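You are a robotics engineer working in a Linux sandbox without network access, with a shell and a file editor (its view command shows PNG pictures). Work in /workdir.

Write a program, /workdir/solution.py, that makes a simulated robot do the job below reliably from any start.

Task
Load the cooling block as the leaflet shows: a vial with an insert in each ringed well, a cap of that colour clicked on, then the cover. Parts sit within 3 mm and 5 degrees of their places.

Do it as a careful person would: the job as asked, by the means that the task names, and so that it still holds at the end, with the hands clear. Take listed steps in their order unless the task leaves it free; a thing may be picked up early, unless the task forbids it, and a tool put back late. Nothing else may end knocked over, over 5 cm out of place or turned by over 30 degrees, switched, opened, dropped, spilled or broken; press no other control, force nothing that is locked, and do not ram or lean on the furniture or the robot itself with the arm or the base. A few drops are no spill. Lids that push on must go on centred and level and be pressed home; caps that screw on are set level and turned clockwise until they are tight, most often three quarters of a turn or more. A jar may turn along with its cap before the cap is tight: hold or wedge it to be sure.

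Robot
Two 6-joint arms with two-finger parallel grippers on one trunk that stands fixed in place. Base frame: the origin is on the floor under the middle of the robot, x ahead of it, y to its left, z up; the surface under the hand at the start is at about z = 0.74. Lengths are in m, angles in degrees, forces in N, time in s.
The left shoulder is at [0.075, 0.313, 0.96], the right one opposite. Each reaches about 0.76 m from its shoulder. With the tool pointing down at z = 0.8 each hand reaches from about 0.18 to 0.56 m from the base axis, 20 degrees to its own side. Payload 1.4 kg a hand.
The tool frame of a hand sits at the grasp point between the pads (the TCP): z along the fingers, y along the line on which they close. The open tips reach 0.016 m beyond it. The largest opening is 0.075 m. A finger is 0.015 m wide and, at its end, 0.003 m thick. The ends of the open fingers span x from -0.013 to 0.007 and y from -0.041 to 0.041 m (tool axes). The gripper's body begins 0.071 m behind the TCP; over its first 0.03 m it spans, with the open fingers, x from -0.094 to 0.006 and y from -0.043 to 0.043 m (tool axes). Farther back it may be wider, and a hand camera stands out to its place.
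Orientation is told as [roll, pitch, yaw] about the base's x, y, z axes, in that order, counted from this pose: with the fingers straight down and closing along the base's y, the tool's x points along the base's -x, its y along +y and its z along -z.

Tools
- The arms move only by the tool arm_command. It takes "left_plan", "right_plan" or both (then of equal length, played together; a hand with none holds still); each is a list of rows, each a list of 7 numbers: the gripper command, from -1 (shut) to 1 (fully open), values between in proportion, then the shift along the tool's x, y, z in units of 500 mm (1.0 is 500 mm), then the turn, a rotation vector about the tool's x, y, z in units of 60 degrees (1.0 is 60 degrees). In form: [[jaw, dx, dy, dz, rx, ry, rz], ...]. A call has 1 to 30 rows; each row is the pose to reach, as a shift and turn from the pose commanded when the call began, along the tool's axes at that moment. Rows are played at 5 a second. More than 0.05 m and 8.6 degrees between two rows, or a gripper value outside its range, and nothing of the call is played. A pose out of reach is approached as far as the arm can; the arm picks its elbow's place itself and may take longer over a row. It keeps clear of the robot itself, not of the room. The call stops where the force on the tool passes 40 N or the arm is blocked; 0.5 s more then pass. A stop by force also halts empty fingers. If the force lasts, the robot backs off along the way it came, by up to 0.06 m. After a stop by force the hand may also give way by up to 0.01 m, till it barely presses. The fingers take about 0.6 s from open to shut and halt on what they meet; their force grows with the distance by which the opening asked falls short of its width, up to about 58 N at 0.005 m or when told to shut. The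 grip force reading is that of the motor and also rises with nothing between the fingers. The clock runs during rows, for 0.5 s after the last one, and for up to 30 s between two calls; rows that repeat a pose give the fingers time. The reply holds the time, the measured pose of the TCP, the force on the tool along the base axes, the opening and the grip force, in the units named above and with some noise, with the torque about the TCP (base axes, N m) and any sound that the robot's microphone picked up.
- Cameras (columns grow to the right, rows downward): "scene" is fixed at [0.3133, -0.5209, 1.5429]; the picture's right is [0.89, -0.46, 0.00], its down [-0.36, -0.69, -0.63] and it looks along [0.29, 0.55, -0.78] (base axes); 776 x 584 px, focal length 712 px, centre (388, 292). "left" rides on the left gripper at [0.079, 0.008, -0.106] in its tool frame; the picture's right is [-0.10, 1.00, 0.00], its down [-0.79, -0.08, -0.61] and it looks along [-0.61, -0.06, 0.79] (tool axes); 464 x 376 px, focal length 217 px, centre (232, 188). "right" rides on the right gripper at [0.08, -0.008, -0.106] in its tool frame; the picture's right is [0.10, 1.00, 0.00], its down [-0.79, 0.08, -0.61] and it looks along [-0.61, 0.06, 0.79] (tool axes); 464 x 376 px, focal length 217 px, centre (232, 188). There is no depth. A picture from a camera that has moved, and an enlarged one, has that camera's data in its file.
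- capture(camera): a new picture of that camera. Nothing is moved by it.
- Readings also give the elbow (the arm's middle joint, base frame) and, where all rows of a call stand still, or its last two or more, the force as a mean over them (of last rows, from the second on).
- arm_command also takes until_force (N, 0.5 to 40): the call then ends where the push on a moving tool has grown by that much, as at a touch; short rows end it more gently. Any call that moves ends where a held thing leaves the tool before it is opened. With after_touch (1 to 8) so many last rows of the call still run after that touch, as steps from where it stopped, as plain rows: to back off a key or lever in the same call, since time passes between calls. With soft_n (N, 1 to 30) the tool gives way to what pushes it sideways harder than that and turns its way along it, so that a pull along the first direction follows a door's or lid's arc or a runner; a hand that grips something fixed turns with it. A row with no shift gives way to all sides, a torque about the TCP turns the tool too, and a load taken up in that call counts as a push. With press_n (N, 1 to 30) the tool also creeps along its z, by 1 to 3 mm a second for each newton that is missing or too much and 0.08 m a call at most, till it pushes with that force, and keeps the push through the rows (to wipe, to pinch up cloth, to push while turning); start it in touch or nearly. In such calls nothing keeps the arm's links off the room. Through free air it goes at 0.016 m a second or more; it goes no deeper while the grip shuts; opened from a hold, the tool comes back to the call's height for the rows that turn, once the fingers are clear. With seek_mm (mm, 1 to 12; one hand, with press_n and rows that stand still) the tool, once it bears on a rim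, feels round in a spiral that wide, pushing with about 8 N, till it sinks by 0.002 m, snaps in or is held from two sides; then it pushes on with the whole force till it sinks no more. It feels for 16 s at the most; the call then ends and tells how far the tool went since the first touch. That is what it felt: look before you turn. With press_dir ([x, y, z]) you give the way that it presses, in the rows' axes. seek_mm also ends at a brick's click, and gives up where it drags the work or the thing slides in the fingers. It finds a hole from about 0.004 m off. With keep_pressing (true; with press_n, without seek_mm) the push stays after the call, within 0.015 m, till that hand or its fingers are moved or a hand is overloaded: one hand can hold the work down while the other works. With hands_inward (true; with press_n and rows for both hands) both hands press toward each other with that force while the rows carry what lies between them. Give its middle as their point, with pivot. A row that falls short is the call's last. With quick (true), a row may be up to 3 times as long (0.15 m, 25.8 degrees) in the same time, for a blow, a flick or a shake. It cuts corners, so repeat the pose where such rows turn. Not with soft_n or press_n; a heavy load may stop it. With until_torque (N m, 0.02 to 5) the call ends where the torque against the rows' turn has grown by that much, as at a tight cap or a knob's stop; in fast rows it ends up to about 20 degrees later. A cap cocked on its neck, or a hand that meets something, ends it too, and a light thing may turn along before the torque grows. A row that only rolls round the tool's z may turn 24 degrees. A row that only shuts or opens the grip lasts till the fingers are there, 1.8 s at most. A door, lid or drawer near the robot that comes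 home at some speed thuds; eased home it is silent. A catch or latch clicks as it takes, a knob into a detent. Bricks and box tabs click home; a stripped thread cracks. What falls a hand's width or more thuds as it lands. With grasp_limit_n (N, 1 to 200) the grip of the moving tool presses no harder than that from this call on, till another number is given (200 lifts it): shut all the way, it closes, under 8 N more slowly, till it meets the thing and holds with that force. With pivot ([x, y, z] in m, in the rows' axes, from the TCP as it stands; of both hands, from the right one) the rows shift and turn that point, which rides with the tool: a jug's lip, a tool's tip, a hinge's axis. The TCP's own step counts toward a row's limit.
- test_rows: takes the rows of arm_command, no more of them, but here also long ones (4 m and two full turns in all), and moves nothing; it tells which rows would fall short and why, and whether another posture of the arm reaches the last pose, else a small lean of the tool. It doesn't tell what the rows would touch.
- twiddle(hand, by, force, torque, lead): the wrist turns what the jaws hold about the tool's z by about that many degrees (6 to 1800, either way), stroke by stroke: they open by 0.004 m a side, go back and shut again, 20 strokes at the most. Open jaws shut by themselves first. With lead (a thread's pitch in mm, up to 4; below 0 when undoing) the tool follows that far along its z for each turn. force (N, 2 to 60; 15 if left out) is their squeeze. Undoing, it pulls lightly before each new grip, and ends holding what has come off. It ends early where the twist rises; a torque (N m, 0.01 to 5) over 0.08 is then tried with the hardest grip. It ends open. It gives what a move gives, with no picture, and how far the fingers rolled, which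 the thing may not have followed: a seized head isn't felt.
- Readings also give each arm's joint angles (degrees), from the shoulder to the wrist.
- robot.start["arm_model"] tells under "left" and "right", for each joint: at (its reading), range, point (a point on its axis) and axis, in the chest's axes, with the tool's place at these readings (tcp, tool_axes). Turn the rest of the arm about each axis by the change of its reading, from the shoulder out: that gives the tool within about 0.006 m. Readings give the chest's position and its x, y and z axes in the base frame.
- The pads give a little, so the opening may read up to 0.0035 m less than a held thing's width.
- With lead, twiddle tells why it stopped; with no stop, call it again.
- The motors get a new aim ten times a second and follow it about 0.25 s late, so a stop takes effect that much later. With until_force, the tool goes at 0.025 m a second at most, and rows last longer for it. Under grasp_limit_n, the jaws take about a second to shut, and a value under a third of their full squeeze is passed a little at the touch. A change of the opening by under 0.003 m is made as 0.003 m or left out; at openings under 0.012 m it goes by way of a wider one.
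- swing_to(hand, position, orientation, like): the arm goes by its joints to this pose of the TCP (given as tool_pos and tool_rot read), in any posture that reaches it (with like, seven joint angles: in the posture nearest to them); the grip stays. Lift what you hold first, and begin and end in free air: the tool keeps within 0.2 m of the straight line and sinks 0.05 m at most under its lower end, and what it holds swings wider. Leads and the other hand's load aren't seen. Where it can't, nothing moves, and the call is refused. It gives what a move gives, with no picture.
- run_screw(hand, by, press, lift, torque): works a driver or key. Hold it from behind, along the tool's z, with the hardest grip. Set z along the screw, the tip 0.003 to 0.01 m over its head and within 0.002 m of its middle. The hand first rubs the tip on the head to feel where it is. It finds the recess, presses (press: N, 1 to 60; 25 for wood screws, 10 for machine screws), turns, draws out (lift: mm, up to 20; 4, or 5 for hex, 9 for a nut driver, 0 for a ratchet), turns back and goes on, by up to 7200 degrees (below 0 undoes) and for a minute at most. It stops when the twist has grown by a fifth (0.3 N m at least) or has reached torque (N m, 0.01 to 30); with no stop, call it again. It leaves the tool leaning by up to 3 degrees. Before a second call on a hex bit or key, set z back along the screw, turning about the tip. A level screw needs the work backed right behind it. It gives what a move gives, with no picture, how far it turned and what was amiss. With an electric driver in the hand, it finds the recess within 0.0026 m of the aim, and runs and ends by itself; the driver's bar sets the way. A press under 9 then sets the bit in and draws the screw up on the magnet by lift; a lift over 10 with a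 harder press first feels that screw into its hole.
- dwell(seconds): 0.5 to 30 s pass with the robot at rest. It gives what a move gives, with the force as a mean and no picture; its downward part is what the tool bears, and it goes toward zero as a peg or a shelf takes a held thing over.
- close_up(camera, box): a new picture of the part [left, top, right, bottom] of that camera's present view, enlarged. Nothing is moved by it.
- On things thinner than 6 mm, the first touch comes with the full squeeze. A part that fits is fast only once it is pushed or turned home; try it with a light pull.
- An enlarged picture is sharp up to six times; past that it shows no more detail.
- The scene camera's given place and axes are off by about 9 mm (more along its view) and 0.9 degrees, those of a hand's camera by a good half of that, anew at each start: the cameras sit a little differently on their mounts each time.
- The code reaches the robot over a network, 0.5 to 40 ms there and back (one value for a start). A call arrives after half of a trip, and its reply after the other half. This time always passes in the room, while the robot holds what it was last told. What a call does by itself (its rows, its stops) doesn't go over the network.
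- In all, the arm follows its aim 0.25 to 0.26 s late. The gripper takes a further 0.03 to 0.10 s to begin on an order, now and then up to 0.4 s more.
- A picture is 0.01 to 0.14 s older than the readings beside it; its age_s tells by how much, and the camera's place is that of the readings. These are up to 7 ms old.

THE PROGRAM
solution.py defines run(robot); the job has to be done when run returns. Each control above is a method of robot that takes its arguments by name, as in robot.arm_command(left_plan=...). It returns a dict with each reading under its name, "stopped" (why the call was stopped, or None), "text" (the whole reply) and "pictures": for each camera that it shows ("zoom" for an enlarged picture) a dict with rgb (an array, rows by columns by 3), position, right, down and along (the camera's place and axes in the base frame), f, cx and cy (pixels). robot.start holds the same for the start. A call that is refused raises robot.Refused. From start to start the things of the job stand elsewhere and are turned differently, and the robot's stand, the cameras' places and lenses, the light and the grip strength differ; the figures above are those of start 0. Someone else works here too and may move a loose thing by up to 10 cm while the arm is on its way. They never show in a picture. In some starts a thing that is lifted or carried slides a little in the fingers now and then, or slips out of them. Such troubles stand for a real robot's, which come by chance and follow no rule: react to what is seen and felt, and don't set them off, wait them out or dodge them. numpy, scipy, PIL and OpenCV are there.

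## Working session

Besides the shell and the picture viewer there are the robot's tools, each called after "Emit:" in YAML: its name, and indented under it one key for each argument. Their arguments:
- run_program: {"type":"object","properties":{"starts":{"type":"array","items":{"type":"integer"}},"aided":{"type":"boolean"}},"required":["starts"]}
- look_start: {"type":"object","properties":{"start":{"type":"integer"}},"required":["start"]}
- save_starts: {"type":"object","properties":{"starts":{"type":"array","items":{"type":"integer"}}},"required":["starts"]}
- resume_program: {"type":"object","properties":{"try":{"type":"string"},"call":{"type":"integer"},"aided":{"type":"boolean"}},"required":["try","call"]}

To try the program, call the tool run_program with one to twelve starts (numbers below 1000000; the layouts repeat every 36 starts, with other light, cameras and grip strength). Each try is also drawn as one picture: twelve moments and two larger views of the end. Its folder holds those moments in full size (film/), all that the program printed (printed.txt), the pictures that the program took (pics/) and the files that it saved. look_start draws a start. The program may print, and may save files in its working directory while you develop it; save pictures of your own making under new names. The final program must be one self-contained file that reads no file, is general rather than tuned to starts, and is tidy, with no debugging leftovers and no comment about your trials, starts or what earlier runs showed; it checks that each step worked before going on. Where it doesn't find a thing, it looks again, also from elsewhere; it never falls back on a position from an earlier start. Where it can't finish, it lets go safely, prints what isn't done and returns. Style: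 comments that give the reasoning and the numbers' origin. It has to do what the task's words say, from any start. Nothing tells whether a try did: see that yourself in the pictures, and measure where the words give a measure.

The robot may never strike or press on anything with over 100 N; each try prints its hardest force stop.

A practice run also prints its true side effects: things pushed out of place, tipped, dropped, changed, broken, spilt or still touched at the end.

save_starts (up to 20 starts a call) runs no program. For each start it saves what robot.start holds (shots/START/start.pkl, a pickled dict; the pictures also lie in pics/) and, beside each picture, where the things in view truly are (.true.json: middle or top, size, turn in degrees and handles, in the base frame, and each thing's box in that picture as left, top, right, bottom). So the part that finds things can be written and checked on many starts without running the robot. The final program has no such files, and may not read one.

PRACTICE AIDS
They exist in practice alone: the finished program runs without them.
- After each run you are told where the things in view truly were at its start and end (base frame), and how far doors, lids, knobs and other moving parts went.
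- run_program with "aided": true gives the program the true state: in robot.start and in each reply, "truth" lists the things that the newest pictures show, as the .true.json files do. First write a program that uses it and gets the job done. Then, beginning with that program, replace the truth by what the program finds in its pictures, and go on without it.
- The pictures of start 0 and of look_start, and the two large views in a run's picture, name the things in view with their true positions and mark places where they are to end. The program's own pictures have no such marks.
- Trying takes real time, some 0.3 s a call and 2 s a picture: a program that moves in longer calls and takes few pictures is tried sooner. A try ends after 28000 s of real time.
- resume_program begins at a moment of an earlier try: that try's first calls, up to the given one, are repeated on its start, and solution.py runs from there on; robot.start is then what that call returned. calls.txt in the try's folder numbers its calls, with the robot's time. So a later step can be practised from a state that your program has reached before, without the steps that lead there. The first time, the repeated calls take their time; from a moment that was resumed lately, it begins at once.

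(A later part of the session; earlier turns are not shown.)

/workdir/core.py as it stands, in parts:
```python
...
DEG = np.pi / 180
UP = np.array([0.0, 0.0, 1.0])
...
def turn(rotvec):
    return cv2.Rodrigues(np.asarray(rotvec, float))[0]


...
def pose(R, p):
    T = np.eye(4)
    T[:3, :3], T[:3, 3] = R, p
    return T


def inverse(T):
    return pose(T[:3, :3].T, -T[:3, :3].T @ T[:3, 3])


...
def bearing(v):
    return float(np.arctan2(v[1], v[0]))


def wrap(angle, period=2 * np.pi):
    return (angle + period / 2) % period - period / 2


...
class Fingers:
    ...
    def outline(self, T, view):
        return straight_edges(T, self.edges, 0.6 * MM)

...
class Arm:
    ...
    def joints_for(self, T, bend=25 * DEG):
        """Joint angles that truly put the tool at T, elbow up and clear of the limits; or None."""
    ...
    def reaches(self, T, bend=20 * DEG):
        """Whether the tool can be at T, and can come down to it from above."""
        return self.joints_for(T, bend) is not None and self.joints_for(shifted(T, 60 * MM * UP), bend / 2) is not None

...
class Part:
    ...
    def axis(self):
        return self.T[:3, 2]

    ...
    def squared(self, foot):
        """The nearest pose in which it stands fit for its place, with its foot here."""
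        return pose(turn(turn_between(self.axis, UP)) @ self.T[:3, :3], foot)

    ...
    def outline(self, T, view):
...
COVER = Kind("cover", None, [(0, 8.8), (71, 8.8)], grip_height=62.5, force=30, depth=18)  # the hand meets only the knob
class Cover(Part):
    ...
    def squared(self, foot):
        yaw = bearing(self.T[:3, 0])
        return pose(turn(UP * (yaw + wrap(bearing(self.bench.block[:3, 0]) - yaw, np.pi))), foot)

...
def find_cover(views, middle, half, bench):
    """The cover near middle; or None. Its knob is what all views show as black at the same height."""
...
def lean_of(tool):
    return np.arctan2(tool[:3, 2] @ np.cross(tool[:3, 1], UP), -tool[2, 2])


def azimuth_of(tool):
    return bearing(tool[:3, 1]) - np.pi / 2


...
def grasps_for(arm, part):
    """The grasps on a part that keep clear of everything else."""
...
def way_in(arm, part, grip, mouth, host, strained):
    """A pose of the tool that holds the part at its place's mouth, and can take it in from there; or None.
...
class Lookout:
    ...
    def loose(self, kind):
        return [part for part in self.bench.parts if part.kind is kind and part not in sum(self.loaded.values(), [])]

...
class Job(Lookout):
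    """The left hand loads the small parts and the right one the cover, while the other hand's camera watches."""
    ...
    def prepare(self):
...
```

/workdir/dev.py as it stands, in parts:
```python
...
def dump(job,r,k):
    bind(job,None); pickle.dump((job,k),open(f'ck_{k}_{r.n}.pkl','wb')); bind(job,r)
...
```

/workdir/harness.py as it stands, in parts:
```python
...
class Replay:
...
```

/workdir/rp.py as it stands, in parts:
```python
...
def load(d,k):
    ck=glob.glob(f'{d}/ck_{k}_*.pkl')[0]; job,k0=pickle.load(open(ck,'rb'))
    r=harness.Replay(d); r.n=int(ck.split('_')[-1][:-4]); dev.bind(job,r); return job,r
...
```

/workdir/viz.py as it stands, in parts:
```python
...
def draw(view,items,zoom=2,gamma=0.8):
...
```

Emit:
run_program:
  starts: [127,173,146,147,148,149,150,153,154,155,156,157]

```text
start 127: the program ran to its end; ended at 416 s after 329 calls; force stops 1, the hardest at 40 N; side effects: none; picture: runs/024_start127/film.png
truly, at the start (base frame, m): amber vial middle [0.576, 0.185, 0.77], turned -90.0 degrees; vial insert middle [0.532, 0.185, 0.768], turned -90.0 degrees; amber vial middle [0.576, 0.14, 0.77], turned -90.0 degrees; vial insert middle [0.532, 0.14, 0.768], turned -90.0 degrees; amber vial middle [0.563, 0.049, 0.747], turned -8.0 degrees; vial insert middle [0.532, 0.095, 0.768], turned -90.0 degrees; clear block cover middle [0.535, -0.324, 0.781], turned -87.0 degrees; red snap cap middle [0.492, 0.095, 0.752], turned -90.0 degrees; yellow snap cap middle [0.502, 0.189, 0.752], turned 127.0 degrees; green snap cap middle [0.502, 0.155, 0.752], turned -173.0 degrees; cover board middle [0.482, -0.28, 0.744], turned -86.0 degrees; vial cooling block middle [0.54, -0.06, 0.753], turned -90.0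 degrees; vial board middle [0.54, 0.14, 0.752], turned -90.0 degrees
truly, at the end (base frame, m): amber vial middle [0.51, -0.09, 0.77], turned -110.0 degrees; vial insert middle [0.532, 0.185, 0.768], turned -90.0 degrees; amber vial middle [0.55, -0.05, 0.77], turned -103.0 degrees; vial insert middle [0.532, 0.14, 0.768], turned -90.0 degrees; amber vial middle [0.32, 0.054, 0.747], turned -37.0 degrees; vial insert middle [0.532, 0.095, 0.768], turned -90.0 degrees; clear block cover middle [0.535, -0.324, 0.781], turned -87.0 degrees; red snap cap middle [0.492, 0.095, 0.752], turned -90.0 degrees; yellow snap cap middle [0.502, 0.189, 0.752], turned 127.0 degrees; green snap cap middle [0.502, 0.155, 0.752], turned -173.0 degrees; cover board middle [0.482, -0.28, 0.744], turned -86.0 degrees; vial board middle [0.54, 0.14, 0.752], turned -90.0 degrees; yellow duster middle [0.658, 0.346, 0.757], its own corners [[0.551, 0.416, 0.741], [0.555, 0.313, 0.741], [0.747, 0.337, 0.741], [0.698, 0.455, 0.741]], 33% lying open; vial cooling block middle [0.54, -0.06, 0.753], turned -90.0 degrees
the vial in the green well: it isn't upright in the hand
the vial in the green well: as it is held it can't be put in
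the vial in the red well: the fingers met something on the way down
the vial in the red well: the fingers met something on the way down
the vial in the red well: the left arm was stopped: stopped (right hand): the force on the tool passed its limit at 40 N (the readings are from after the stop); the commanded pose is now the measured one
the vial in the red well: the fingers met something on the way down
the vial in the red well: the fingers met something on the way down
the vial in the red well: the left arm was stopped: row 12 (row 12: the arm would meet the other arm; short by 0.005 m and 3.0 degrees)
the vial in the red well: the left arm was stopped: row 15 (row 15: the arm would meet the other arm; short by 0.006 m and 3.0 degrees)
the vial in the red well: the left arm was stopped: row 16 (row 16: the arm would meet the other arm; short by 0.014 m and 7.0 degrees)
Traceback (most recent call last):
  File "/workdir/dev.py", line 43, in run
    dump(job,r,k); job.log('#### step',k,step[0],round(time.time()-t0)); job.complete(*step)
                                                                         ~~~~~~~~~~~~^^^^^^^
  File "/workdir/core.py", line 2090, in complete
    raise Trouble(f"{ATTEMPTS} attempts failed")
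core.Trouble: 8 attempts failed

start 173: the program ran to its end; ended at 2182 s after 1405 calls; force stops 0; side effects: none; picture: runs/024_start173/film.png
truly, at the start (base frame, m): amber vial middle [0.569, 0.318, 0.77], turned -91.0 degrees; vial insert middle [0.525, 0.319, 0.768], turned -91.0 degrees; amber vial middle [0.568, 0.273, 0.77], turned -91.0 degrees; vial insert middle [0.524, 0.274, 0.768], turned -91.0 degrees; amber vial middle [0.568, 0.228, 0.77], turned -91.0 degrees; vial insert middle [0.524, 0.229, 0.768], turned -91.0 degrees; clear block cover middle [0.546, -0.075, 0.78], turned 13.0 degrees; red snap cap middle [0.484, 0.229, 0.752], turned -91.0 degrees; yellow snap cap middle [0.485, 0.319, 0.752], turned -91.0 degrees; green snap cap middle [0.482, 0.287, 0.752], turned 108.0 degrees; vial board middle [0.532, 0.274, 0.752], turned -91.0 degrees; vial cooling block middle [0.54, 0.09, 0.753], turned -90.0 degrees; cover board middle [0.547, -0.129, 0.744], turned -85.0 degrees
truly, at the end (base frame, m): amber vial middle [0.51, 0.14, 0.77], turned -108.0 degrees; vial insert middle [0.51, 0.06, 0.771], turned -117.0 degrees; amber vial middle [0.51, 0.06, 0.77], turned -110.0 degrees; vial insert middle [0.55, 0.1, 0.771], turned -121.0 degrees; amber vial middle [0.55, 0.1, 0.77], turned -98.0 degrees; vial insert middle [0.51, 0.14, 0.771], turned -92.0 degrees; clear block cover middle [0.333, -0.03, 0.775], turned 90.0 degrees; red snap cap middle [0.51, 0.14, 0.79], turned -92.0 degrees; yellow snap cap middle [0.55, 0.1, 0.79], turned -112.0 degrees; green snap cap middle [0.51, 0.06, 0.79], turned 82.0 degrees; vial board middle [0.532, 0.273, 0.752], turned -91.0 degrees; cover board middle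 [0.547, -0.129, 0.744], turned -85.0 degrees; vial cooling block middle [0.54, 0.09, 0.753], turned -90.0 degrees; yellow duster middle [0.658, 0.496, 0.757], its own corners [[0.551, 0.566, 0.741], [0.555, 0.463, 0.741], [0.747, 0.487, 0.741], [0.698, 0.605, 0.741]], 33% lying open
the cover: it couldn't be taken the right way up
the cover: the jaws didn't close on it
the cover: it couldn't be taken the right way up
the cover: it couldn't be taken the right way up
the cover: it couldn't be taken the right way up
the cover: it couldn't be taken the right way up
the cover: the right arm was stopped: stopped in row 10 (right hand): the held thing left the tool; the commanded pose is now the measured one
the cover: it couldn't be taken the right way up
Traceback (most recent call last):
  File "/workdir/dev.py", line 43, in run
    dump(job,r,k); job.log('#### step',k,step[0],round(time.time()-t0)); job.complete(*step)
                                                                         ~~~~~~~~~~~~^^^^^^^
  File "/workdir/core.py", line 2090, in complete
    raise Trouble(f"{ATTEMPTS} attempts failed")
core.Trouble: 8 attempts failed

start 146: the program ran to its end; ended at 553 s after 454 calls; force stops 0; side effects: none; picture: runs/024_start146/film.png
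truly, at the start (base frame, m): amber vial middle [0.526, 0.185, 0.77], turned -90.0 degrees; vial insert middle [0.482, 0.185, 0.768], turned -90.0 degrees; amber vial middle [0.526, 0.14, 0.77], turned -90.0 degrees; vial insert middle [0.482, 0.14, 0.768], turned -90.0 degrees; amber vial middle [0.549, 0.09, 0.77], turned -107.0 degrees; vial insert middle [0.482, 0.095, 0.768], turned -90.0 degrees; clear block cover middle [0.5, -0.263, 0.783], turned -175.0 degrees; red snap cap middle [0.442, 0.095, 0.752], turned -90.0 degrees; yellow snap cap middle [0.442, 0.185, 0.752], turned -90.0 degrees; green snap cap middle [0.442, 0.14, 0.752], turned -90.0 degrees; vial cooling block middle [0.49, -0.06, 0.753], turned -90.0 degrees; cover board middle [0.48, -0.252, 0.744], turned -89.0 degrees; vial board middle [0.49, 0.14, 0.752], turned -90.0 degrees; vial set leaflet middle [0.71, -0.087, 0.873], turned -91.0 degrees
truly, at the end (base frame, m): amber vial middle [0.46, -0.01, 0.77], turned -103.0 degrees; vial insert middle [0.46, -0.091, 0.771], turned -114.0 degrees; amber vial middle [0.46, -0.091, 0.77], turned -110.0 degrees; vial insert middle [0.46, -0.01, 0.771], turned -103.0 degrees; amber vial middle [0.5, -0.051, 0.77], turned -103.0 degrees; vial insert middle [0.5, -0.051, 0.771], turned -96.0 degrees; clear block cover middle [0.49, -0.06, 0.783], turned -90.0 degrees; red snap cap middle [0.46, -0.01, 0.79], turned -95.0 degrees; yellow snap cap middle [0.5, -0.051, 0.79], turned -108.0 degrees; green snap cap middle [0.46, -0.091, 0.79], turned -113.0 degrees; cover board middle [0.48, -0.252, 0.744], turned -89.0 degrees; vial board middle [0.491, 0.139, 0.752], turned -90.0 degrees; yellow duster middle [0.608, 0.346, 0.757], its own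 corners [[0.501, 0.416, 0.741], [0.505, 0.313, 0.741], [0.697, 0.337, 0.741], [0.648, 0.455, 0.741]], 33% lying open; vial cooling block middle [0.49, -0.06, 0.753], turned -90.0 degrees; vial set leaflet middle [0.71, -0.087, 0.873], turned -91.0 degrees
the cover: there is no way to take it
the cover: there is no way to take it
the cover: there is no way to take it
the cover: there is no way to take it
the cover: there is no way to take it
done 450 421

start 147: the program ran to its end; ended at 543 s after 447 calls; force stops 0; side effects: none; picture: runs/024_start147/film.png
truly, at the start (base frame, m): amber vial middle [0.546, 0.15, 0.77], turned 127.0 degrees; vial insert middle [0.482, 0.135, 0.768], turned -90.0 degrees; amber vial middle [0.526, 0.09, 0.77], turned -90.0 degrees; vial insert middle [0.482, 0.09, 0.768], turned -90.0 degrees; amber vial middle [0.547, 0.038, 0.77], turned -101.0 degrees; vial insert middle [0.482, 0.045, 0.768], turned -90.0 degrees; clear block cover middle [0.518, -0.344, 0.781], turned 125.0 degrees; red snap cap middle [0.432, 0.033, 0.752], turned 123.0 degrees; yellow snap cap middle [0.442, 0.135, 0.752], turned -90.0 degrees; green snap cap middle [0.442, 0.09, 0.752], turned -90.0 degrees; vial cooling block middle [0.49, -0.11, 0.753], turned -90.0 degrees; cover board middle [0.442, -0.326, 0.744], turned -67.0 degrees; vial board middle [0.49, 0.09, 0.752], turned -90.0 degrees
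truly, at the end (base frame, m): amber vial middle [0.46, -0.06, 0.77], turned 109.0 degrees; vial insert middle [0.46, -0.14, 0.771], turned -111.0 degrees; amber vial middle [0.5, -0.101, 0.77], turned -103.0 degrees; vial insert middle [0.46, -0.06, 0.771], turned -104.0 degrees; amber vial middle [0.461, -0.141, 0.77], turned -102.0 degrees; vial insert middle [0.5, -0.101, 0.771], turned -90.0 degrees; clear block cover middle [0.491, -0.11, 0.783], turned 90.0 degrees; red snap cap middle [0.46, -0.06, 0.79], turned 128.0 degrees; yellow snap cap middle [0.5, -0.101, 0.79], turned -108.0 degrees; green snap cap middle [0.461, -0.141, 0.79], turned -99.0 degrees; cover board middle [0.442, -0.326, 0.744], turned -67.0 degrees; yellow duster middle [0.608, 0.296, 0.757], its own corners [[0.501, 0.366, 0.741], [0.505, 0.263, 0.741], [0.697, 0.287, 0.741], [0.648, 0.405, 0.741]], 33% lying open; vial cooling block middle [0.49, -0.11, 0.753], turned -90.0 degrees; vial board middle [0.49, 0.09, 0.752], turned -90.0 degrees
the yellow cap: the left arm was stopped: stopped in row 4 (left hand): the arm was blocked; the commanded pose is now the measured one
the green cap: the left arm was stopped: stopped in row 4 (left hand): the arm was blocked; the commanded pose is now the measured one
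done 443 404

start 148: the program ran to its end; ended at 231 s after 178 calls; force stops 0; side effects: none; picture: runs/024_start148/film.png
truly, at the start (base frame, m): amber vial middle [0.526, 0.185, 0.77], turned -90.0 degrees; vial insert middle [0.482, 0.185, 0.768], turned -90.0 degrees; amber vial middle [0.526, 0.14, 0.77], turned -90.0 degrees; vial insert middle [0.482, 0.14, 0.768], turned -90.0 degrees; amber vial middle [0.535, 0.049, 0.747], turned 171.0 degrees; vial insert middle [0.482, 0.095, 0.768], turned -90.0 degrees; clear block cover middle [0.543, -0.281, 0.783], turned 160.0 degrees; red snap cap middle [0.442, 0.095, 0.752], turned -90.0 degrees; yellow snap cap middle [0.442, 0.185, 0.752], turned -90.0 degrees; green snap cap middle [0.433, 0.126, 0.752], turned -70.0 degrees; vial board middle [0.49, 0.14, 0.752], turned -90.0 degrees; vial cooling block middle [0.49, -0.06, 0.753], turned -90.0 degrees; cover board middle [0.506, -0.244, 0.744], turned -92.0 degrees; yellow duster middle [0.608, 0.346, 0.757], its own corners [[0.501, 0.416, 0.741], [0.505, 0.313, 0.741], [0.697, 0.337, 0.741], [0.648, 0.455, 0.741]], 33% lying open
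truly, at the end (base frame, m): amber vial middle [0.5, -0.05, 0.77], turned -109.0 degrees; vial insert middle [0.482, 0.185, 0.768], turned -90.0 degrees; amber vial middle [0.46, -0.09, 0.77], turned -110.0 degrees; vial insert middle [0.482, 0.14, 0.768], turned -90.0 degrees; amber vial middle [0.342, 0.053, 0.762], turned -97.0 degrees; vial insert middle [0.482, 0.095, 0.768], turned -90.0 degrees; clear block cover middle [0.543, -0.281, 0.783], turned 160.0 degrees; red snap cap middle [0.442, 0.095, 0.752], turned -90.0 degrees; yellow snap cap middle [0.442, 0.185, 0.752], turned -90.0 degrees; green snap cap middle [0.433, 0.126, 0.752], turned -70.0 degrees; cover board middle [0.506, -0.244, 0.744], turned -92.0 degrees; vial board middle [0.49, 0.14, 0.752], turned -90.0 degrees; yellow duster middle [0.608, 0.346, 0.757], its own corners [[0.501, 0.416, 0.741], [0.505, 0.313, 0.741], [0.697, 0.337, 0.741], [0.648, 0.455, 0.741]], 33% lying open; vial cooling block middle [0.49, -0.06, 0.753], turned -90.0 degrees
the vial in the red well: it found no way there; nothing moved
the vial in the red well: it found no way there; nothing moved
the vial in the red well: it found no way there; nothing moved
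the vial in the red well: it found no way there; nothing moved
the vial in the red well: it found no way there; nothing moved
the vial in the red well: it found no way there; nothing moved
the vial in the red well: it found no way there; nothing moved
the vial in the red well: it found no way there; nothing moved
Traceback (most recent call last):
  File "/workdir/dev.py", line 43, in run
    dump(job,r,k); job.log('#### step',k,step[0],round(time.time()-t0)); job.complete(*step)
                                                                         ~~~~~~~~~~~~^^^^^^^
  File "/workdir/core.py", line 2090, in complete
    raise Trouble(f"{ATTEMPTS} attempts failed")
core.Trouble: 8 attempts failed

start 149: the program ran to its end; ended at 494 s after 383 calls; force stops 0; side effects: none; picture: runs/024_start149/film.png
truly, at the start (base frame, m): amber vial middle [0.509, 0.265, 0.747], turned 4.0 degrees; vial insert middle [0.482, 0.215, 0.768], turned -84.0 degrees; amber vial middle [0.53, 0.176, 0.77], turned -84.0 degrees; vial insert middle [0.487, 0.171, 0.768], turned -84.0 degrees; amber vial middle [0.536, 0.131, 0.77], turned -84.0 degrees; vial insert middle [0.492, 0.126, 0.768], turned -84.0 degrees; clear block cover middle [0.486, -0.254, 0.783], turned 114.0 degrees; red snap cap middle [0.452, 0.122, 0.752], turned -84.0 degrees; yellow snap cap middle [0.447, 0.227, 0.752], turned -88.0 degrees; green snap cap middle [0.447, 0.166, 0.752], turned -83.0 degrees; vial cooling block middle [0.49, -0.01, 0.753], turned -90.0 degrees; cover board middle [0.479, -0.184, 0.744], turned -98.0 degrees; vial board middle [0.495, 0.172, 0.752], turned -84.0 degrees
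truly, at the end (base frame, m): amber vial middle [0.46, 0.04, 0.77], turned -118.0 degrees; vial insert middle [0.46, -0.04, 0.771], turned -111.0 degrees; amber vial middle [0.5, -0.001, 0.77], turned -106.0 degrees; vial insert middle [0.46, 0.04, 0.771], turned -91.0 degrees; amber vial middle [0.46, -0.04, 0.77], turned -99.0 degrees; vial insert middle [0.5, 0.0, 0.771], turned -94.0 degrees; clear block cover middle [0.489, -0.011, 0.783], turned 90.0 degrees; red snap cap middle [0.46, 0.04, 0.79], turned -87.0 degrees; yellow snap cap middle [0.5, -0.001, 0.79], turned -103.0 degrees; green snap cap middle [0.46, -0.04, 0.79], turned -101.0 degrees; cover board middle [0.479, -0.184, 0.744], turned -98.0 degrees; vial board middle [0.495, 0.172, 0.752], turned -83.0 degrees; yellow duster middle [0.612, 0.395, 0.753], its own corners [[0.498, 0.47, 0.741], [0.504, 0.361, 0.741], [0.704, 0.384, 0.741], [0.65, 0.507, 0.741]], 36% lying open; vial cooling block middle [0.49, -0.01, 0.753], turned -90.0 degrees
the vial in the red well: the fingers met something on the way down
done 379 368

start 150: the program ran to its end; ended at 459 s after 360 calls; force stops 0; side effects: none; picture: runs/024_start150/film.png
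truly, at the start (base frame, m): amber vial middle [0.594, 0.292, 0.77], turned -48.0 degrees; vial insert middle [0.529, 0.278, 0.768], turned -95.0 degrees; amber vial middle [0.569, 0.23, 0.77], turned -95.0 degrees; vial insert middle [0.526, 0.234, 0.768], turned -95.0 degrees; amber vial middle [0.566, 0.185, 0.77], turned -95.0 degrees; vial insert middle [0.522, 0.189, 0.768], turned -95.0 degrees; clear block cover middle [0.523, -0.183, 0.783], turned -111.0 degrees; red snap cap middle [0.482, 0.192, 0.752], turned -95.0 degrees; yellow snap cap middle [0.496, 0.298, 0.752], turned 145.0 degrees; green snap cap middle [0.486, 0.237, 0.752], turned -95.0 degrees; vial board middle [0.534, 0.233, 0.752], turned -95.0 degrees; cover board middle [0.505, -0.165, 0.744], turned -66.0 degrees; vial cooling block middle [0.54, 0.04, 0.753], turned -90.0 degrees
truly, at the end (base frame, m): amber vial middle [0.51, 0.09, 0.77], turned -68.0 degrees; vial insert middle [0.51, 0.011, 0.771], turned -110.0 degrees; amber vial middle [0.51, 0.01, 0.77], turned -108.0 degrees; vial insert middle [0.51, 0.09, 0.771], turned -112.0 degrees; amber vial middle [0.551, 0.05, 0.77], turned -98.0 degrees; vial insert middle [0.551, 0.05, 0.771], turned -99.0 degrees; clear block cover middle [0.54, 0.039, 0.783], turned -90.0 degrees; red snap cap middle [0.51, 0.09, 0.79], turned -97.0 degrees; yellow snap cap middle [0.551, 0.05, 0.79], turned 117.0 degrees; green snap cap middle [0.51, 0.01, 0.79], turned -113.0 degrees; vial board middle [0.534, 0.234, 0.752], turned -94.0 degrees; cover board middle [0.505, -0.165, 0.744], turned -66.0 degrees; yellow duster middle [0.658, 0.446, 0.757], its own corners [[0.551, 0.516, 0.741], [0.555, 0.413, 0.741], [0.747, 0.437,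 0.741], [0.698, 0.555, 0.741]], 33% lying open; vial cooling block middle [0.54, 0.04, 0.753], turned -90.0 degrees
done 356 335

start 153: the program ran to its end; ended at 456 s after 357 calls; force stops 0; side effects: none; picture: runs/024_start153/film.png
truly, at the start (base frame, m): amber vial middle [0.578, 0.228, 0.77], turned -94.0 degrees; vial insert middle [0.534, 0.232, 0.768], turned -94.0 degrees; amber vial middle [0.575, 0.184, 0.77], turned -94.0 degrees; vial insert middle [0.531, 0.187, 0.768], turned -94.0 degrees; amber vial middle [0.571, 0.139, 0.77], turned -94.0 degrees; vial insert middle [0.527, 0.142, 0.768], turned -94.0 degrees; clear block cover middle [0.524, -0.207, 0.783], turned 84.0 degrees; red snap cap middle [0.487, 0.145, 0.752], turned -94.0 degrees; yellow snap cap middle [0.507, 0.225, 0.752], turned 83.0 degrees; green snap cap middle [0.491, 0.19, 0.752], turned -94.0 degrees; vial cooling block middle [0.54, -0.01, 0.753], turned -90.0 degrees; cover board middle [0.562, -0.194, 0.744], turned -88.0 degrees; vial board middle [0.539, 0.186, 0.752], turned -94.0 degrees
truly, at the end (base frame, m): amber vial middle [0.51, -0.04, 0.77], turned -114.0 degrees; vial insert middle [0.55, 0.0, 0.771], turned -106.0 degrees; amber vial middle [0.51, 0.041, 0.77], turned -107.0 degrees; vial insert middle [0.509, 0.041, 0.771], turned -99.0 degrees; amber vial middle [0.55, 0.001, 0.77], turned -104.0 degrees; vial insert middle [0.51, -0.04, 0.771], turned -103.0 degrees; clear block cover middle [0.54, -0.01, 0.783], turned 90.0 degrees; red snap cap middle [0.51, 0.041, 0.79], turned -99.0 degrees; yellow snap cap middle [0.55, 0.001, 0.79], turned 67.0 degrees; green snap cap middle [0.51, -0.04, 0.79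], turned -107.0 degrees; vial board middle [0.539, 0.186, 0.752], turned -94.0 degrees; cover board middle [0.562, -0.194, 0.744], turned -88.0 degrees; yellow duster middle [0.658, 0.396, 0.757], its own corners [[0.551, 0.466, 0.741], [0.554, 0.364, 0.741], [0.747, 0.387, 0.741], [0.698, 0.505, 0.741]], 33% lying open; vial cooling block middle [0.54, -0.01, 0.753], turned -90.0 degrees
done 353 329

start 154: the program ran to its end; ended at 324 s after 249 calls; force stops 0; side effects: none; picture: runs/024_start154/film.png
truly, at the start (base frame, m): amber vial middle [0.567, 0.192, 0.77], turned -93.0 degrees; vial insert middle [0.523, 0.194, 0.768], turned -93.0 degrees; amber vial middle [0.586, 0.121, 0.77], turned 164.0 degrees; vial insert middle [0.52, 0.149, 0.768], turned -93.0 degrees; amber vial middle [0.548, 0.056, 0.747], turned 4.0 degrees; vial insert middle [0.518, 0.104, 0.768], turned -93.0 degrees; clear block cover middle [0.481, -0.244, 0.783], turned -170.0 degrees; red snap cap middle [0.493, 0.12, 0.752], turned 86.0 degrees; yellow snap cap middle [0.483, 0.196, 0.752], turned -93.0 degrees; green snap cap middle [0.48, 0.152, 0.752], turned -93.0 degrees; vial cooling block middle [0.54, -0.06, 0.753], turned -90.0 degrees; cover board middle [0.543, -0.238, 0.744], turned -98.0 degrees; vial board middle [0.528, 0.149, 0.752], turned -93.0 degrees
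truly, at the end (base frame, m): amber vial middle [0.55, -0.05, 0.77], turned -107.0 degrees; vial insert middle [0.523, 0.194, 0.768], turned -93.0 degrees; amber vial middle [0.51, -0.09, 0.77], turned 144.0 degrees; vial insert middle [0.52, 0.149, 0.768], turned -93.0 degrees; amber vial middle [0.35, 0.051, 0.762], turned 144.0 degrees; vial insert middle [0.518, 0.104, 0.768], turned -93.0 degrees; clear block cover middle [0.481, -0.244, 0.783], turned -170.0 degrees; red snap cap middle [0.493, 0.12, 0.752], turned 86.0 degrees; yellow snap cap middle [0.483, 0.196, 0.752], turned -93.0 degrees; green snap cap middle [0.48, 0.152, 0.752], turned -93.0 degrees; cover board middle [0.543, -0.238, 0.744], turned -98.0 degrees; vial board middle [0.528, 0.149, 0.752], turned -93.0 degrees; yellow duster middle [0.658, 0.346, 0.757], its own corners [[0.551, 0.416, 0.741], [0.554, 0.314, 0.741], [0.747, 0.337, 0.741], [0.698, 0.455, 0.741]], 33% lying open; vial cooling block middle [0.54, -0.06, 0.753], turned -90.0 degrees
the vial in the red well: the left arm was stopped: row 27 (row 27: the arm would meet the other arm; short by 0.001 m and 5.0 degrees)
the vial in the red well: the left arm was stopped: row 16 (row 16: the arm would meet the other arm; short by 0.011 m and 7.0 degrees)
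the vial in the red well: the left arm was stopped: row 14 (row 14: the arm would meet the other arm; short by 0.006 m and 3.0 degrees)
the vial in the red well: the left arm was stopped: row 16 (row 16: the arm would meet the other arm; short by 0.011 m and 7.0 degrees)
the vial in the red well: the left arm was stopped: row 12 (row 12: the arm would meet the other arm; short by 0.001 m and 8.0 degrees)
the vial in the red well: as it is held it can't be put in
the vial in the red well: the left arm was stopped: row 2 (row 2: the arm would meet the other arm; short by 0.0 m and 5.0 degrees)
the vial in the red well: as it is held it can't be put in
Traceback (most recent call last):
  File "/workdir/dev.py", line 43, in run
    dump(job,r,k); job.log('#### step',k,step[0],round(time.time()-t0)); job.complete(*step)
                                                                         ~~~~~~~~~~~~^^^^^^^
  File "/workdir/core.py", line 2090, in complete
    raise Trouble(f"{ATTEMPTS} attempts failed")
core.Trouble: 8 attempts failed

start 155: the program ran to its end; ended at 578 s after 466 calls; force stops 0; side effects: none; picture: runs/024_start155/film.png
truly, at the start (base frame, m): amber vial middle [0.53, 0.14, 0.77], turned -87.0 degrees; vial insert middle [0.486, 0.138, 0.768], turned -87.0 degrees; amber vial middle [0.513, 0.092, 0.77], turned 92.0 degrees; vial insert middle [0.489, 0.093, 0.768], turned -87.0 degrees; amber vial middle [0.515, 0.051, 0.77], turned -90.0 degrees; vial insert middle [0.492, 0.048, 0.768], turned -87.0 degrees; clear block cover middle [0.527, -0.278, 0.782], turned -107.0 degrees; red snap cap middle [0.452, 0.046, 0.752], turned -87.0 degrees; yellow snap cap middle [0.446, 0.135, 0.752], turned -87.0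 degrees; green snap cap middle [0.449, 0.091, 0.752], turned -87.0 degrees; vial cooling block middle [0.49, -0.11, 0.753], turned -90.0 degrees; cover board middle [0.479, -0.316, 0.744], turned -82.0 degrees; vial board middle [0.497, 0.093, 0.752], turned -87.0 degrees; vial set leaflet middle [0.74, -0.125, 0.873], turned -94.0 degrees; yellow duster middle [0.608, 0.296, 0.757], its own corners [[0.501, 0.366, 0.741], [0.505, 0.263, 0.741], [0.697, 0.287, 0.741], [0.648, 0.405, 0.741]], 33% lying open
truly, at the end (base frame, m): amber vial middle [0.5, -0.101, 0.77], turned -108.0 degrees; vial insert middle [0.46, -0.141, 0.771], turned -111.0 degrees; amber vial middle [0.46, -0.14, 0.77], turned 63.0 degrees; vial insert middle [0.46, -0.061, 0.771], turned -98.0 degrees; amber vial middle [0.46, -0.06, 0.77], turned -117.0 degrees; vial insert middle [0.501, -0.101, 0.771], turned -91.0 degrees; clear block cover middle [0.527, -0.278, 0.782], turned -107.0 degrees; red snap cap middle [0.46, -0.06, 0.79], turned -90.0 degrees; yellow snap cap middle [0.5, -0.101, 0.79], turned -103.0 degrees; green snap cap middle [0.46, -0.14, 0.79], turned -101.0 degrees; cover board middle [0.479, -0.316, 0.744], turned -82.0 degrees; yellow duster middle [0.608, 0.296, 0.757], its own corners [[0.501, 0.366, 0.741], [0.505, 0.263, 0.741], [0.697, 0.287, 0.741], [0.648, 0.405, 0.741]], 33% lying open; vial cooling block middle [0.49, -0.11, 0.753], turned -90.0 degrees; vial board middle [0.497, 0.093, 0.752], turned -87.0 degrees; vial set leaflet middle [0.74, -0.125, 0.873], turned -94.0 degrees
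the cover: there is no way to take it
the cover: there is no way to take it
the cover: there is no way to take it
the cover: there is no way to take it
the cover: there is no way to take it
the cover: there is no way to take it
the cover: there is no way to take it
the cover: there is no way to take it
Traceback (most recent call last):
  File "/workdir/dev.py", line 43, in run
    dump(job,r,k); job.log('#### step',k,step[0],round(time.time()-t0)); job.complete(*step)
                                                                         ~~~~~~~~~~~~^^^^^^^
  File "/workdir/core.py", line 2090, in complete
    raise Trouble(f"{ATTEMPTS} attempts failed")
core.Trouble: 8 attempts failed

start 156: the program ran to its end; ended at 507 s after 439 calls; force stops 0; side effects: none; picture: runs/024_start156/film.png
truly, at the start (base frame, m): amber vial middle [0.517, 0.178, 0.77], turned -79.0 degrees; vial insert middle [0.474, 0.17, 0.768], turned -79.0 degrees; amber vial middle [0.526, 0.134, 0.77], turned -79.0 degrees; vial insert middle [0.483, 0.125, 0.768], turned -79.0 degrees; amber vial middle [0.535, 0.09, 0.77], turned -79.0 degrees; vial insert middle [0.492, 0.081, 0.768], turned -79.0 degrees; clear block cover middle [0.462, -0.309, 0.782], turned -142.0 degrees; red snap cap middle [0.452, 0.074, 0.752], turned -79.0 degrees; yellow snap cap middle [0.435, 0.162, 0.752], turned -79.0 degrees; green snap cap middle [0.444, 0.118, 0.752], turned -79.0 degrees; vial cooling block middle [0.49, -0.06, 0.753], turned -90.0 degrees; vial board middle [0.491, 0.127, 0.752], turned -79.0 degrees; cover board middle [0.519, -0.264, 0.744], turned -96.0 degrees; yellow duster middle [0.608, 0.346, 0.757], its own corners [[0.501, 0.416, 0.741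], [0.504, 0.314, 0.741], [0.697, 0.337, 0.741], [0.648, 0.455, 0.741]], 33% lying open
truly, at the end (base frame, m): amber vial middle [0.46, -0.01, 0.77], turned -97.0 degrees; vial insert middle [0.46, -0.089, 0.771], turned -100.0 degrees; amber vial middle [0.46, -0.09, 0.77], turned -99.0 degrees; vial insert middle [0.46, -0.009, 0.771], turned -85.0 degrees; amber vial middle [0.5, -0.05, 0.77], turned -104.0 degrees; vial insert middle [0.5, -0.05, 0.771], turned -76.0 degrees; clear block cover middle [0.462, -0.309, 0.782], turned -142.0 degrees; red snap cap middle [0.46, -0.01, 0.79], turned -82.0 degrees; yellow snap cap middle [0.5, -0.05, 0.79], turned -92.0 degrees; green snap cap middle [0.46, -0.09, 0.79], turned -89.0 degrees; cover board middle [0.519, -0.264, 0.744], turned -96.0 degrees; vial board middle [0.491, 0.127, 0.752], turned -79.0 degrees; yellow duster middle [0.608, 0.346, 0.757], its own corners [[0.501, 0.416, 0.741], [0.504, 0.314, 0.741], [0.697, 0.337, 0.741], [0.648, 0.455, 0.741]], 33% lying open; vial cooling block middle [0.49, -0.06, 0.753], turned -90.0 degrees
the cover: there is no way to take it
the cover: there is no way to take it
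the cover: there is no way to take it
the cover: there is no way to take it
the cover: there is no way to take it
the cover: there is no way to take it
the cover: there is no way to take it
the cover: there is no way to take it
Traceback (most recent call last):
  File "/workdir/dev.py", line 43, in run
    dump(job,r,k); job.log('#### step',k,step[0],round(time.time()-t0)); job.complete(*step)
                                                                         ~~~~~~~~~~~~^^^^^^^
  File "/workdir/core.py", line 2090, in complete
    raise Trouble(f"{ATTEMPTS} attempts failed")
core.Trouble: 8 attempts failed

start 157: the program ran to its end; ended at 715 s after 594 calls; force stops 0; side effects: none; picture: runs/024_start157/film.png
truly, at the start (base frame, m): amber vial middle [0.546, 0.157, 0.77], turned 169.0 degrees; vial insert middle [0.482, 0.138, 0.768], turned -87.0 degrees; amber vial middle [0.528, 0.095, 0.77], turned -87.0 degrees; vial insert middle [0.484, 0.093, 0.768], turned -87.0 degrees; amber vial middle [0.455, 0.024, 0.77], turned -33.0 degrees; vial insert middle [0.487, 0.048, 0.768], turned -87.0 degrees; clear block cover middle [0.456, -0.289, 0.783], turned -116.0 degrees; red snap cap middle [0.457, 0.059, 0.752], turned 119.0 degrees; yellow snap cap middle [0.442, 0.136, 0.752], turned -87.0 degrees; green snap cap middle [0.549, 0.125, 0.752], turned -95.0 degrees; vial cooling block middle [0.49, -0.11, 0.753], turned -90.0 degrees; cover board middle [0.462, -0.322, 0.744], turned -86.0 degrees; vial board middle [0.492, 0.093, 0.752], turned -87.0 degrees; yellow duster middle [0.608, 0.296, 0.757], its own corners [[0.501, 0.366, 0.741], [0.505, 0.263, 0.741], [0.697, 0.287, 0.741], [0.648, 0.405, 0.741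]], 33% lying open; vial set leaflet middle [0.718, -0.14, 0.873], turned -96.0 degrees
truly, at the end (base frame, m): amber vial middle [0.46, -0.06, 0.77], turned 148.0 degrees; vial insert middle [0.46, -0.139, 0.771], turned -107.0 degrees; amber vial middle [0.46, -0.14, 0.77], turned -108.0 degrees; vial insert middle [0.46, -0.06, 0.771], turned -97.0 degrees; amber vial middle [0.5, -0.101, 0.77], turned -35.0 degrees; vial insert middle [0.5, -0.101, 0.771], turned -98.0 degrees; clear block cover middle [0.456, -0.289, 0.783], turned -116.0 degrees; red snap cap middle [0.46, -0.06, 0.79], turned 82.0 degrees; yellow snap cap middle [0.5, -0.101, 0.79], turned -102.0 degrees; green snap cap middle [0.46, -0.14, 0.79], turned -148.0 degrees; cover board middle [0.462, -0.322, 0.744], turned -86.0 degrees; yellow duster middle [0.608, 0.296, 0.757], its own corners [[0.501, 0.366, 0.741], [0.505, 0.263, 0.741], [0.697, 0.287, 0.741], [0.648, 0.405, 0.741]], 33% lying open; vial cooling block middle [0.49, -0.11, 0.753], turned -90.0 degrees; vial board middle [0.492, 0.093, 0.752], turned -87.0 degrees; vial set leaflet middle [0.718, -0.14, 0.873], turned -96.0 degrees
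the green cap: there is no way to take it
the green cap: there is no way to take it
the green cap: there is no way to take it
the green cap: there is no way to take it
the cover: there is no way to take it
the cover: there is no way to take it
the cover: there is no way to take it
the cover: there is no way to take it
the cover: there is no way to take it
the cover: there is no way to take it
the cover: there is no way to take it
the cover: there is no way to take it
Traceback (most recent call last):
  File "/workdir/dev.py", line 43, in run
    dump(job,r,k); job.log('#### step',k,step[0],round(time.time()-t0)); job.complete(*step)
                                                                         ~~~~~~~~~~~~^^^^^^^
  File "/workdir/core.py", line 2090, in complete
    raise Trouble(f"{ATTEMPTS} attempts failed")
core.Trouble: 8 attempts failed
```

```bash
cd /workdir; for s in 146 155 156 157 173; do echo "--- $s"; grep -n 'cover' runs/024_start$s/log.txt | sed 's/  */ /g' | cut -c1-190 | head -9; done; cat > t26.py <<'E'
import sys,numpy as np,core,rp
from core import *
np.set_printoptions(precision=3,suppress=True,linewidth=200)
job,r=rp.load(sys.argv[1],9); arm=job.right
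cov=job.loose(COVER)[0]; mouth=job.bench.block[:3,3]
print('cover',cov.T[:3,3],bearing(cov.T[:3,0])/DEG,np.arccos(cov.axis[2])/DEG,'natural',bearing(cov.middle-arm.shoulder)/DEG,bearing(mouth-arm.shoulder)/DEG)
gs=grasps_for(arm,cov); print(len(gs))
for g in gs:
    if g.pad[0]!=0.001 or g.opening<0.027 or round(lean_of(g.axes)/DEG) not in (20,28,40): continue
    tools = [cov.squared(mouth) @ pose(turn(UP * half), 0 * UP) @ inverse(g.grip) for half in (0, np.pi)]
    T=min(tools,key=lambda T:abs(wrap(azimuth_of(T)-bearing(mouth-arm.shoulder))))
    if abs(wrap(azimuth_of(T)-bearing(mouth-arm.shoulder)))>70*DEG: continue
    q=arm.joints_for(g.tool,0); q2=arm.joints_for(T,0)
    print('az %.0f lean %.0f'%(azimuth_of(g.tool)/DEG,lean_of(g.tool)/DEG),arm.reaches(g.tool),None if q is None else (q/DEG).round(),'| az %.0f lean %.0f'%(azimuth_of(T)/DEG,lean_of(T)/DEG),arm.reaches(T),None if q2 is None else (q2/DEG).round(), way_in(arm,cov,g.grip,mouth,None,True) is not None)
E
python t26.py runs/024_start155
```

```text
--- 146
4:[53] cover [ 0.5 -0.26 0.74] (array([ 661.26, -215.43, 752.29]), 88.4165389458406, 8.59)
247:[332] #### step 9 the cover 298
248:[332] TROUBLE the cover there is no way to take it
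250:[353] cover [ 0.66 -0.21 0.74] (array([ 666.26, -212.47, 746.82]), 88.62029034324972, 14)
251:[353] TROUBLE the cover there is no way to take it
253:[369] cover [ 0.66 -0.21 0.74] (array([ 660.54, -213.64, 755.73]), 90.27380948849533, 11.4)
254:[369] TROUBLE the cover there is no way to take it
256:[385] cover [ 0.65 -0.21 0.74] None
257:[394] cover [ 0.5 -0.26 0.74] (array([ 632. , -211.97, 745. ]), 88.95421195289816, 5.93)
--- 155
5:[57] cover [ 0.48 -0.31 0.74] (array([ 661.98, -245.02, 752.36]), 87.78654471306426, 9.16)
244:[336] #### step 9 the cover 317
245:[336] TROUBLE the cover there is no way to take it
247:[357] cover [ 0.66 -0.25 0.74] (array([ 758.59, -276.71, 743.43]), 79.67319288716237, 5.9)
248:[357] TROUBLE the cover there is no way to take it
250:[363] cover [ 0.76 -0.27 0.74] None
251:[373] cover [ 0.48 -0.31 0.74] (array([ 669.41, -245. , 750.42]), 88.12830017055902, 10.4)
252:[373] TROUBLE the cover there is no way to take it
254:[389] cover [ 0.66 -0.25 0.74] (array([ 759.54, -234.67, 744.02]), 90.48425232064594, 5.04)
--- 156
4:[53] cover [ 0.49 -0.26 0.74] (array([ 633.71, -173.43, 750.49]), 92.72999289818635, 10.9)
242:[318] #### step 9 the cover 294
243:[318] TROUBLE the cover there is no way to take it
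245:[339] cover [ 0.64 -0.18 0.74] (array([ 659.56, -175.66, 756.04]), 86.86445819354459, 6.38)
246:[339] TROUBLE the cover there is no way to take it
248:[355] cover [ 0.66 -0.18 0.74] (array([ 662.66, -174.87, 754.34]), 86.96947685864407, 9.48)
249:[355] TROUBLE the cover there is no way to take it
251:[371] cover [ 0.66 -0.17 0.74] (array([ 662.32, -174.47, 754.98]), 87.12601319104682, 9.24)
252:[371] TROUBLE the cover there is no way to take it
--- 157
4:[54] cover [ 0.49 -0.31 0.74] (array([ 654.04, -259.37, 750.62]), 86.05819888433517, 8.77)
303:[472] #### step 9 the cover 396
304:[472] TROUBLE the cover there is no way to take it
306:[493] cover [ 0.65 -0.26 0.74] (array([ 745.1 , -220.78, 737.5 ]), 85.8842028150086, 6.06)
307:[493] TROUBLE the cover there is no way to take it
309:[499] cover [ 0.75 -0.22 0.74] None
310:[509] cover [ 0.49 -0.31 0.74] (array([ 647.61, -257.26, 753.49]), 87.04939284838508, 9.21)
311:[509] TROUBLE the cover there is no way to take it
313:[525] cover [ 0.64 -0.26 0.74] (array([ 738.02, -229.86, 738.62]), -0.9098548488580247, 5.74)
--- 173
4:[52] cover [ 0.54 -0.11 0.74] (array([541.73, -77.71, 743.83]), 13.433167696350845, 4.99)
229:[310] #### step 9 the cover 283
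230:[310] == pick cover az 25.2 lean 28.0 0.0276 [ 1. 0. 13.] gap 91.3 cost 0
231:[315] look cover False 0.734 [478] [ 1.22 -1.89 -0.52 -1.45 3.41 -11.41]
232:[317] look cover False 0.802 [500] [-0.01 1.3 0.02 -0.47 -0.92 0.23]
237:[338] cover [ 0.33 -0.03 0.74] (array([330.39, -31.35, 739.43]), 89.93235020344692, 1.39)
238:[338] == pick cover az 44.9 lean 28.0 0.0276 [ 1. 0. 13.] gap 140.1 cost 0
239:[340] look cover False 0.845 [542] [-0.55 0.68 1.09 2.01 20. -5.85]
240:[342] look cover False 0.787 [558] [-0.27 0.34 -0.19 -1.57 1.13 0.38]
cover [ 0.662 -0.245  0.752] 87.78654471306426 9.159005755980647 natural 5.180220540161953 24.46212160015548
0
```

```bash
cd /workdir && cat > t27.py <<'E'
"""replay prepare and show the cover search"""
import sys,numpy as np,core,harness,cv2,viz,pickle
from core import *
np.set_printoptions(precision=3,suppress=True,linewidth=200)
ims=[]
for d in sys.argv[1:]:
    r=harness.Replay(d); job=Job(r)
    class Done(Exception): pass
    def fc(views,middle,half,bench):
        pickle.dump((views,middle,half,bench),open(f'v/cov_{d.split("start")[1]}.pkl','wb'))
        c=find_cover(views,middle,half,bench); print(d,c and c.T[:3,3])
        ims.append(np.hstack([viz.draw(v,[(c.outline(c.T,v)[0],(0,255,255))] if c else [],1) for v in views])); raise Done
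    core.find_cover=fc
    try: job.prepare()
    except Done: pass
w=max(i.shape[1] for i in ims)
cv2.imwrite('v/m.png',np.vstack([np.pad(i,((0,0),(0,w-i.shape[1]),(0,0))) for i in ims])[...,::-1])
E
python t27.py runs/024_start146 runs/024_start155 runs/024_start156
```

```text
runs/024_start146 [ 0.661 -0.215  0.752]
runs/024_start155 [ 0.662 -0.245  0.752]
runs/024_start156 [ 0.634 -0.173  0.75 ]
```

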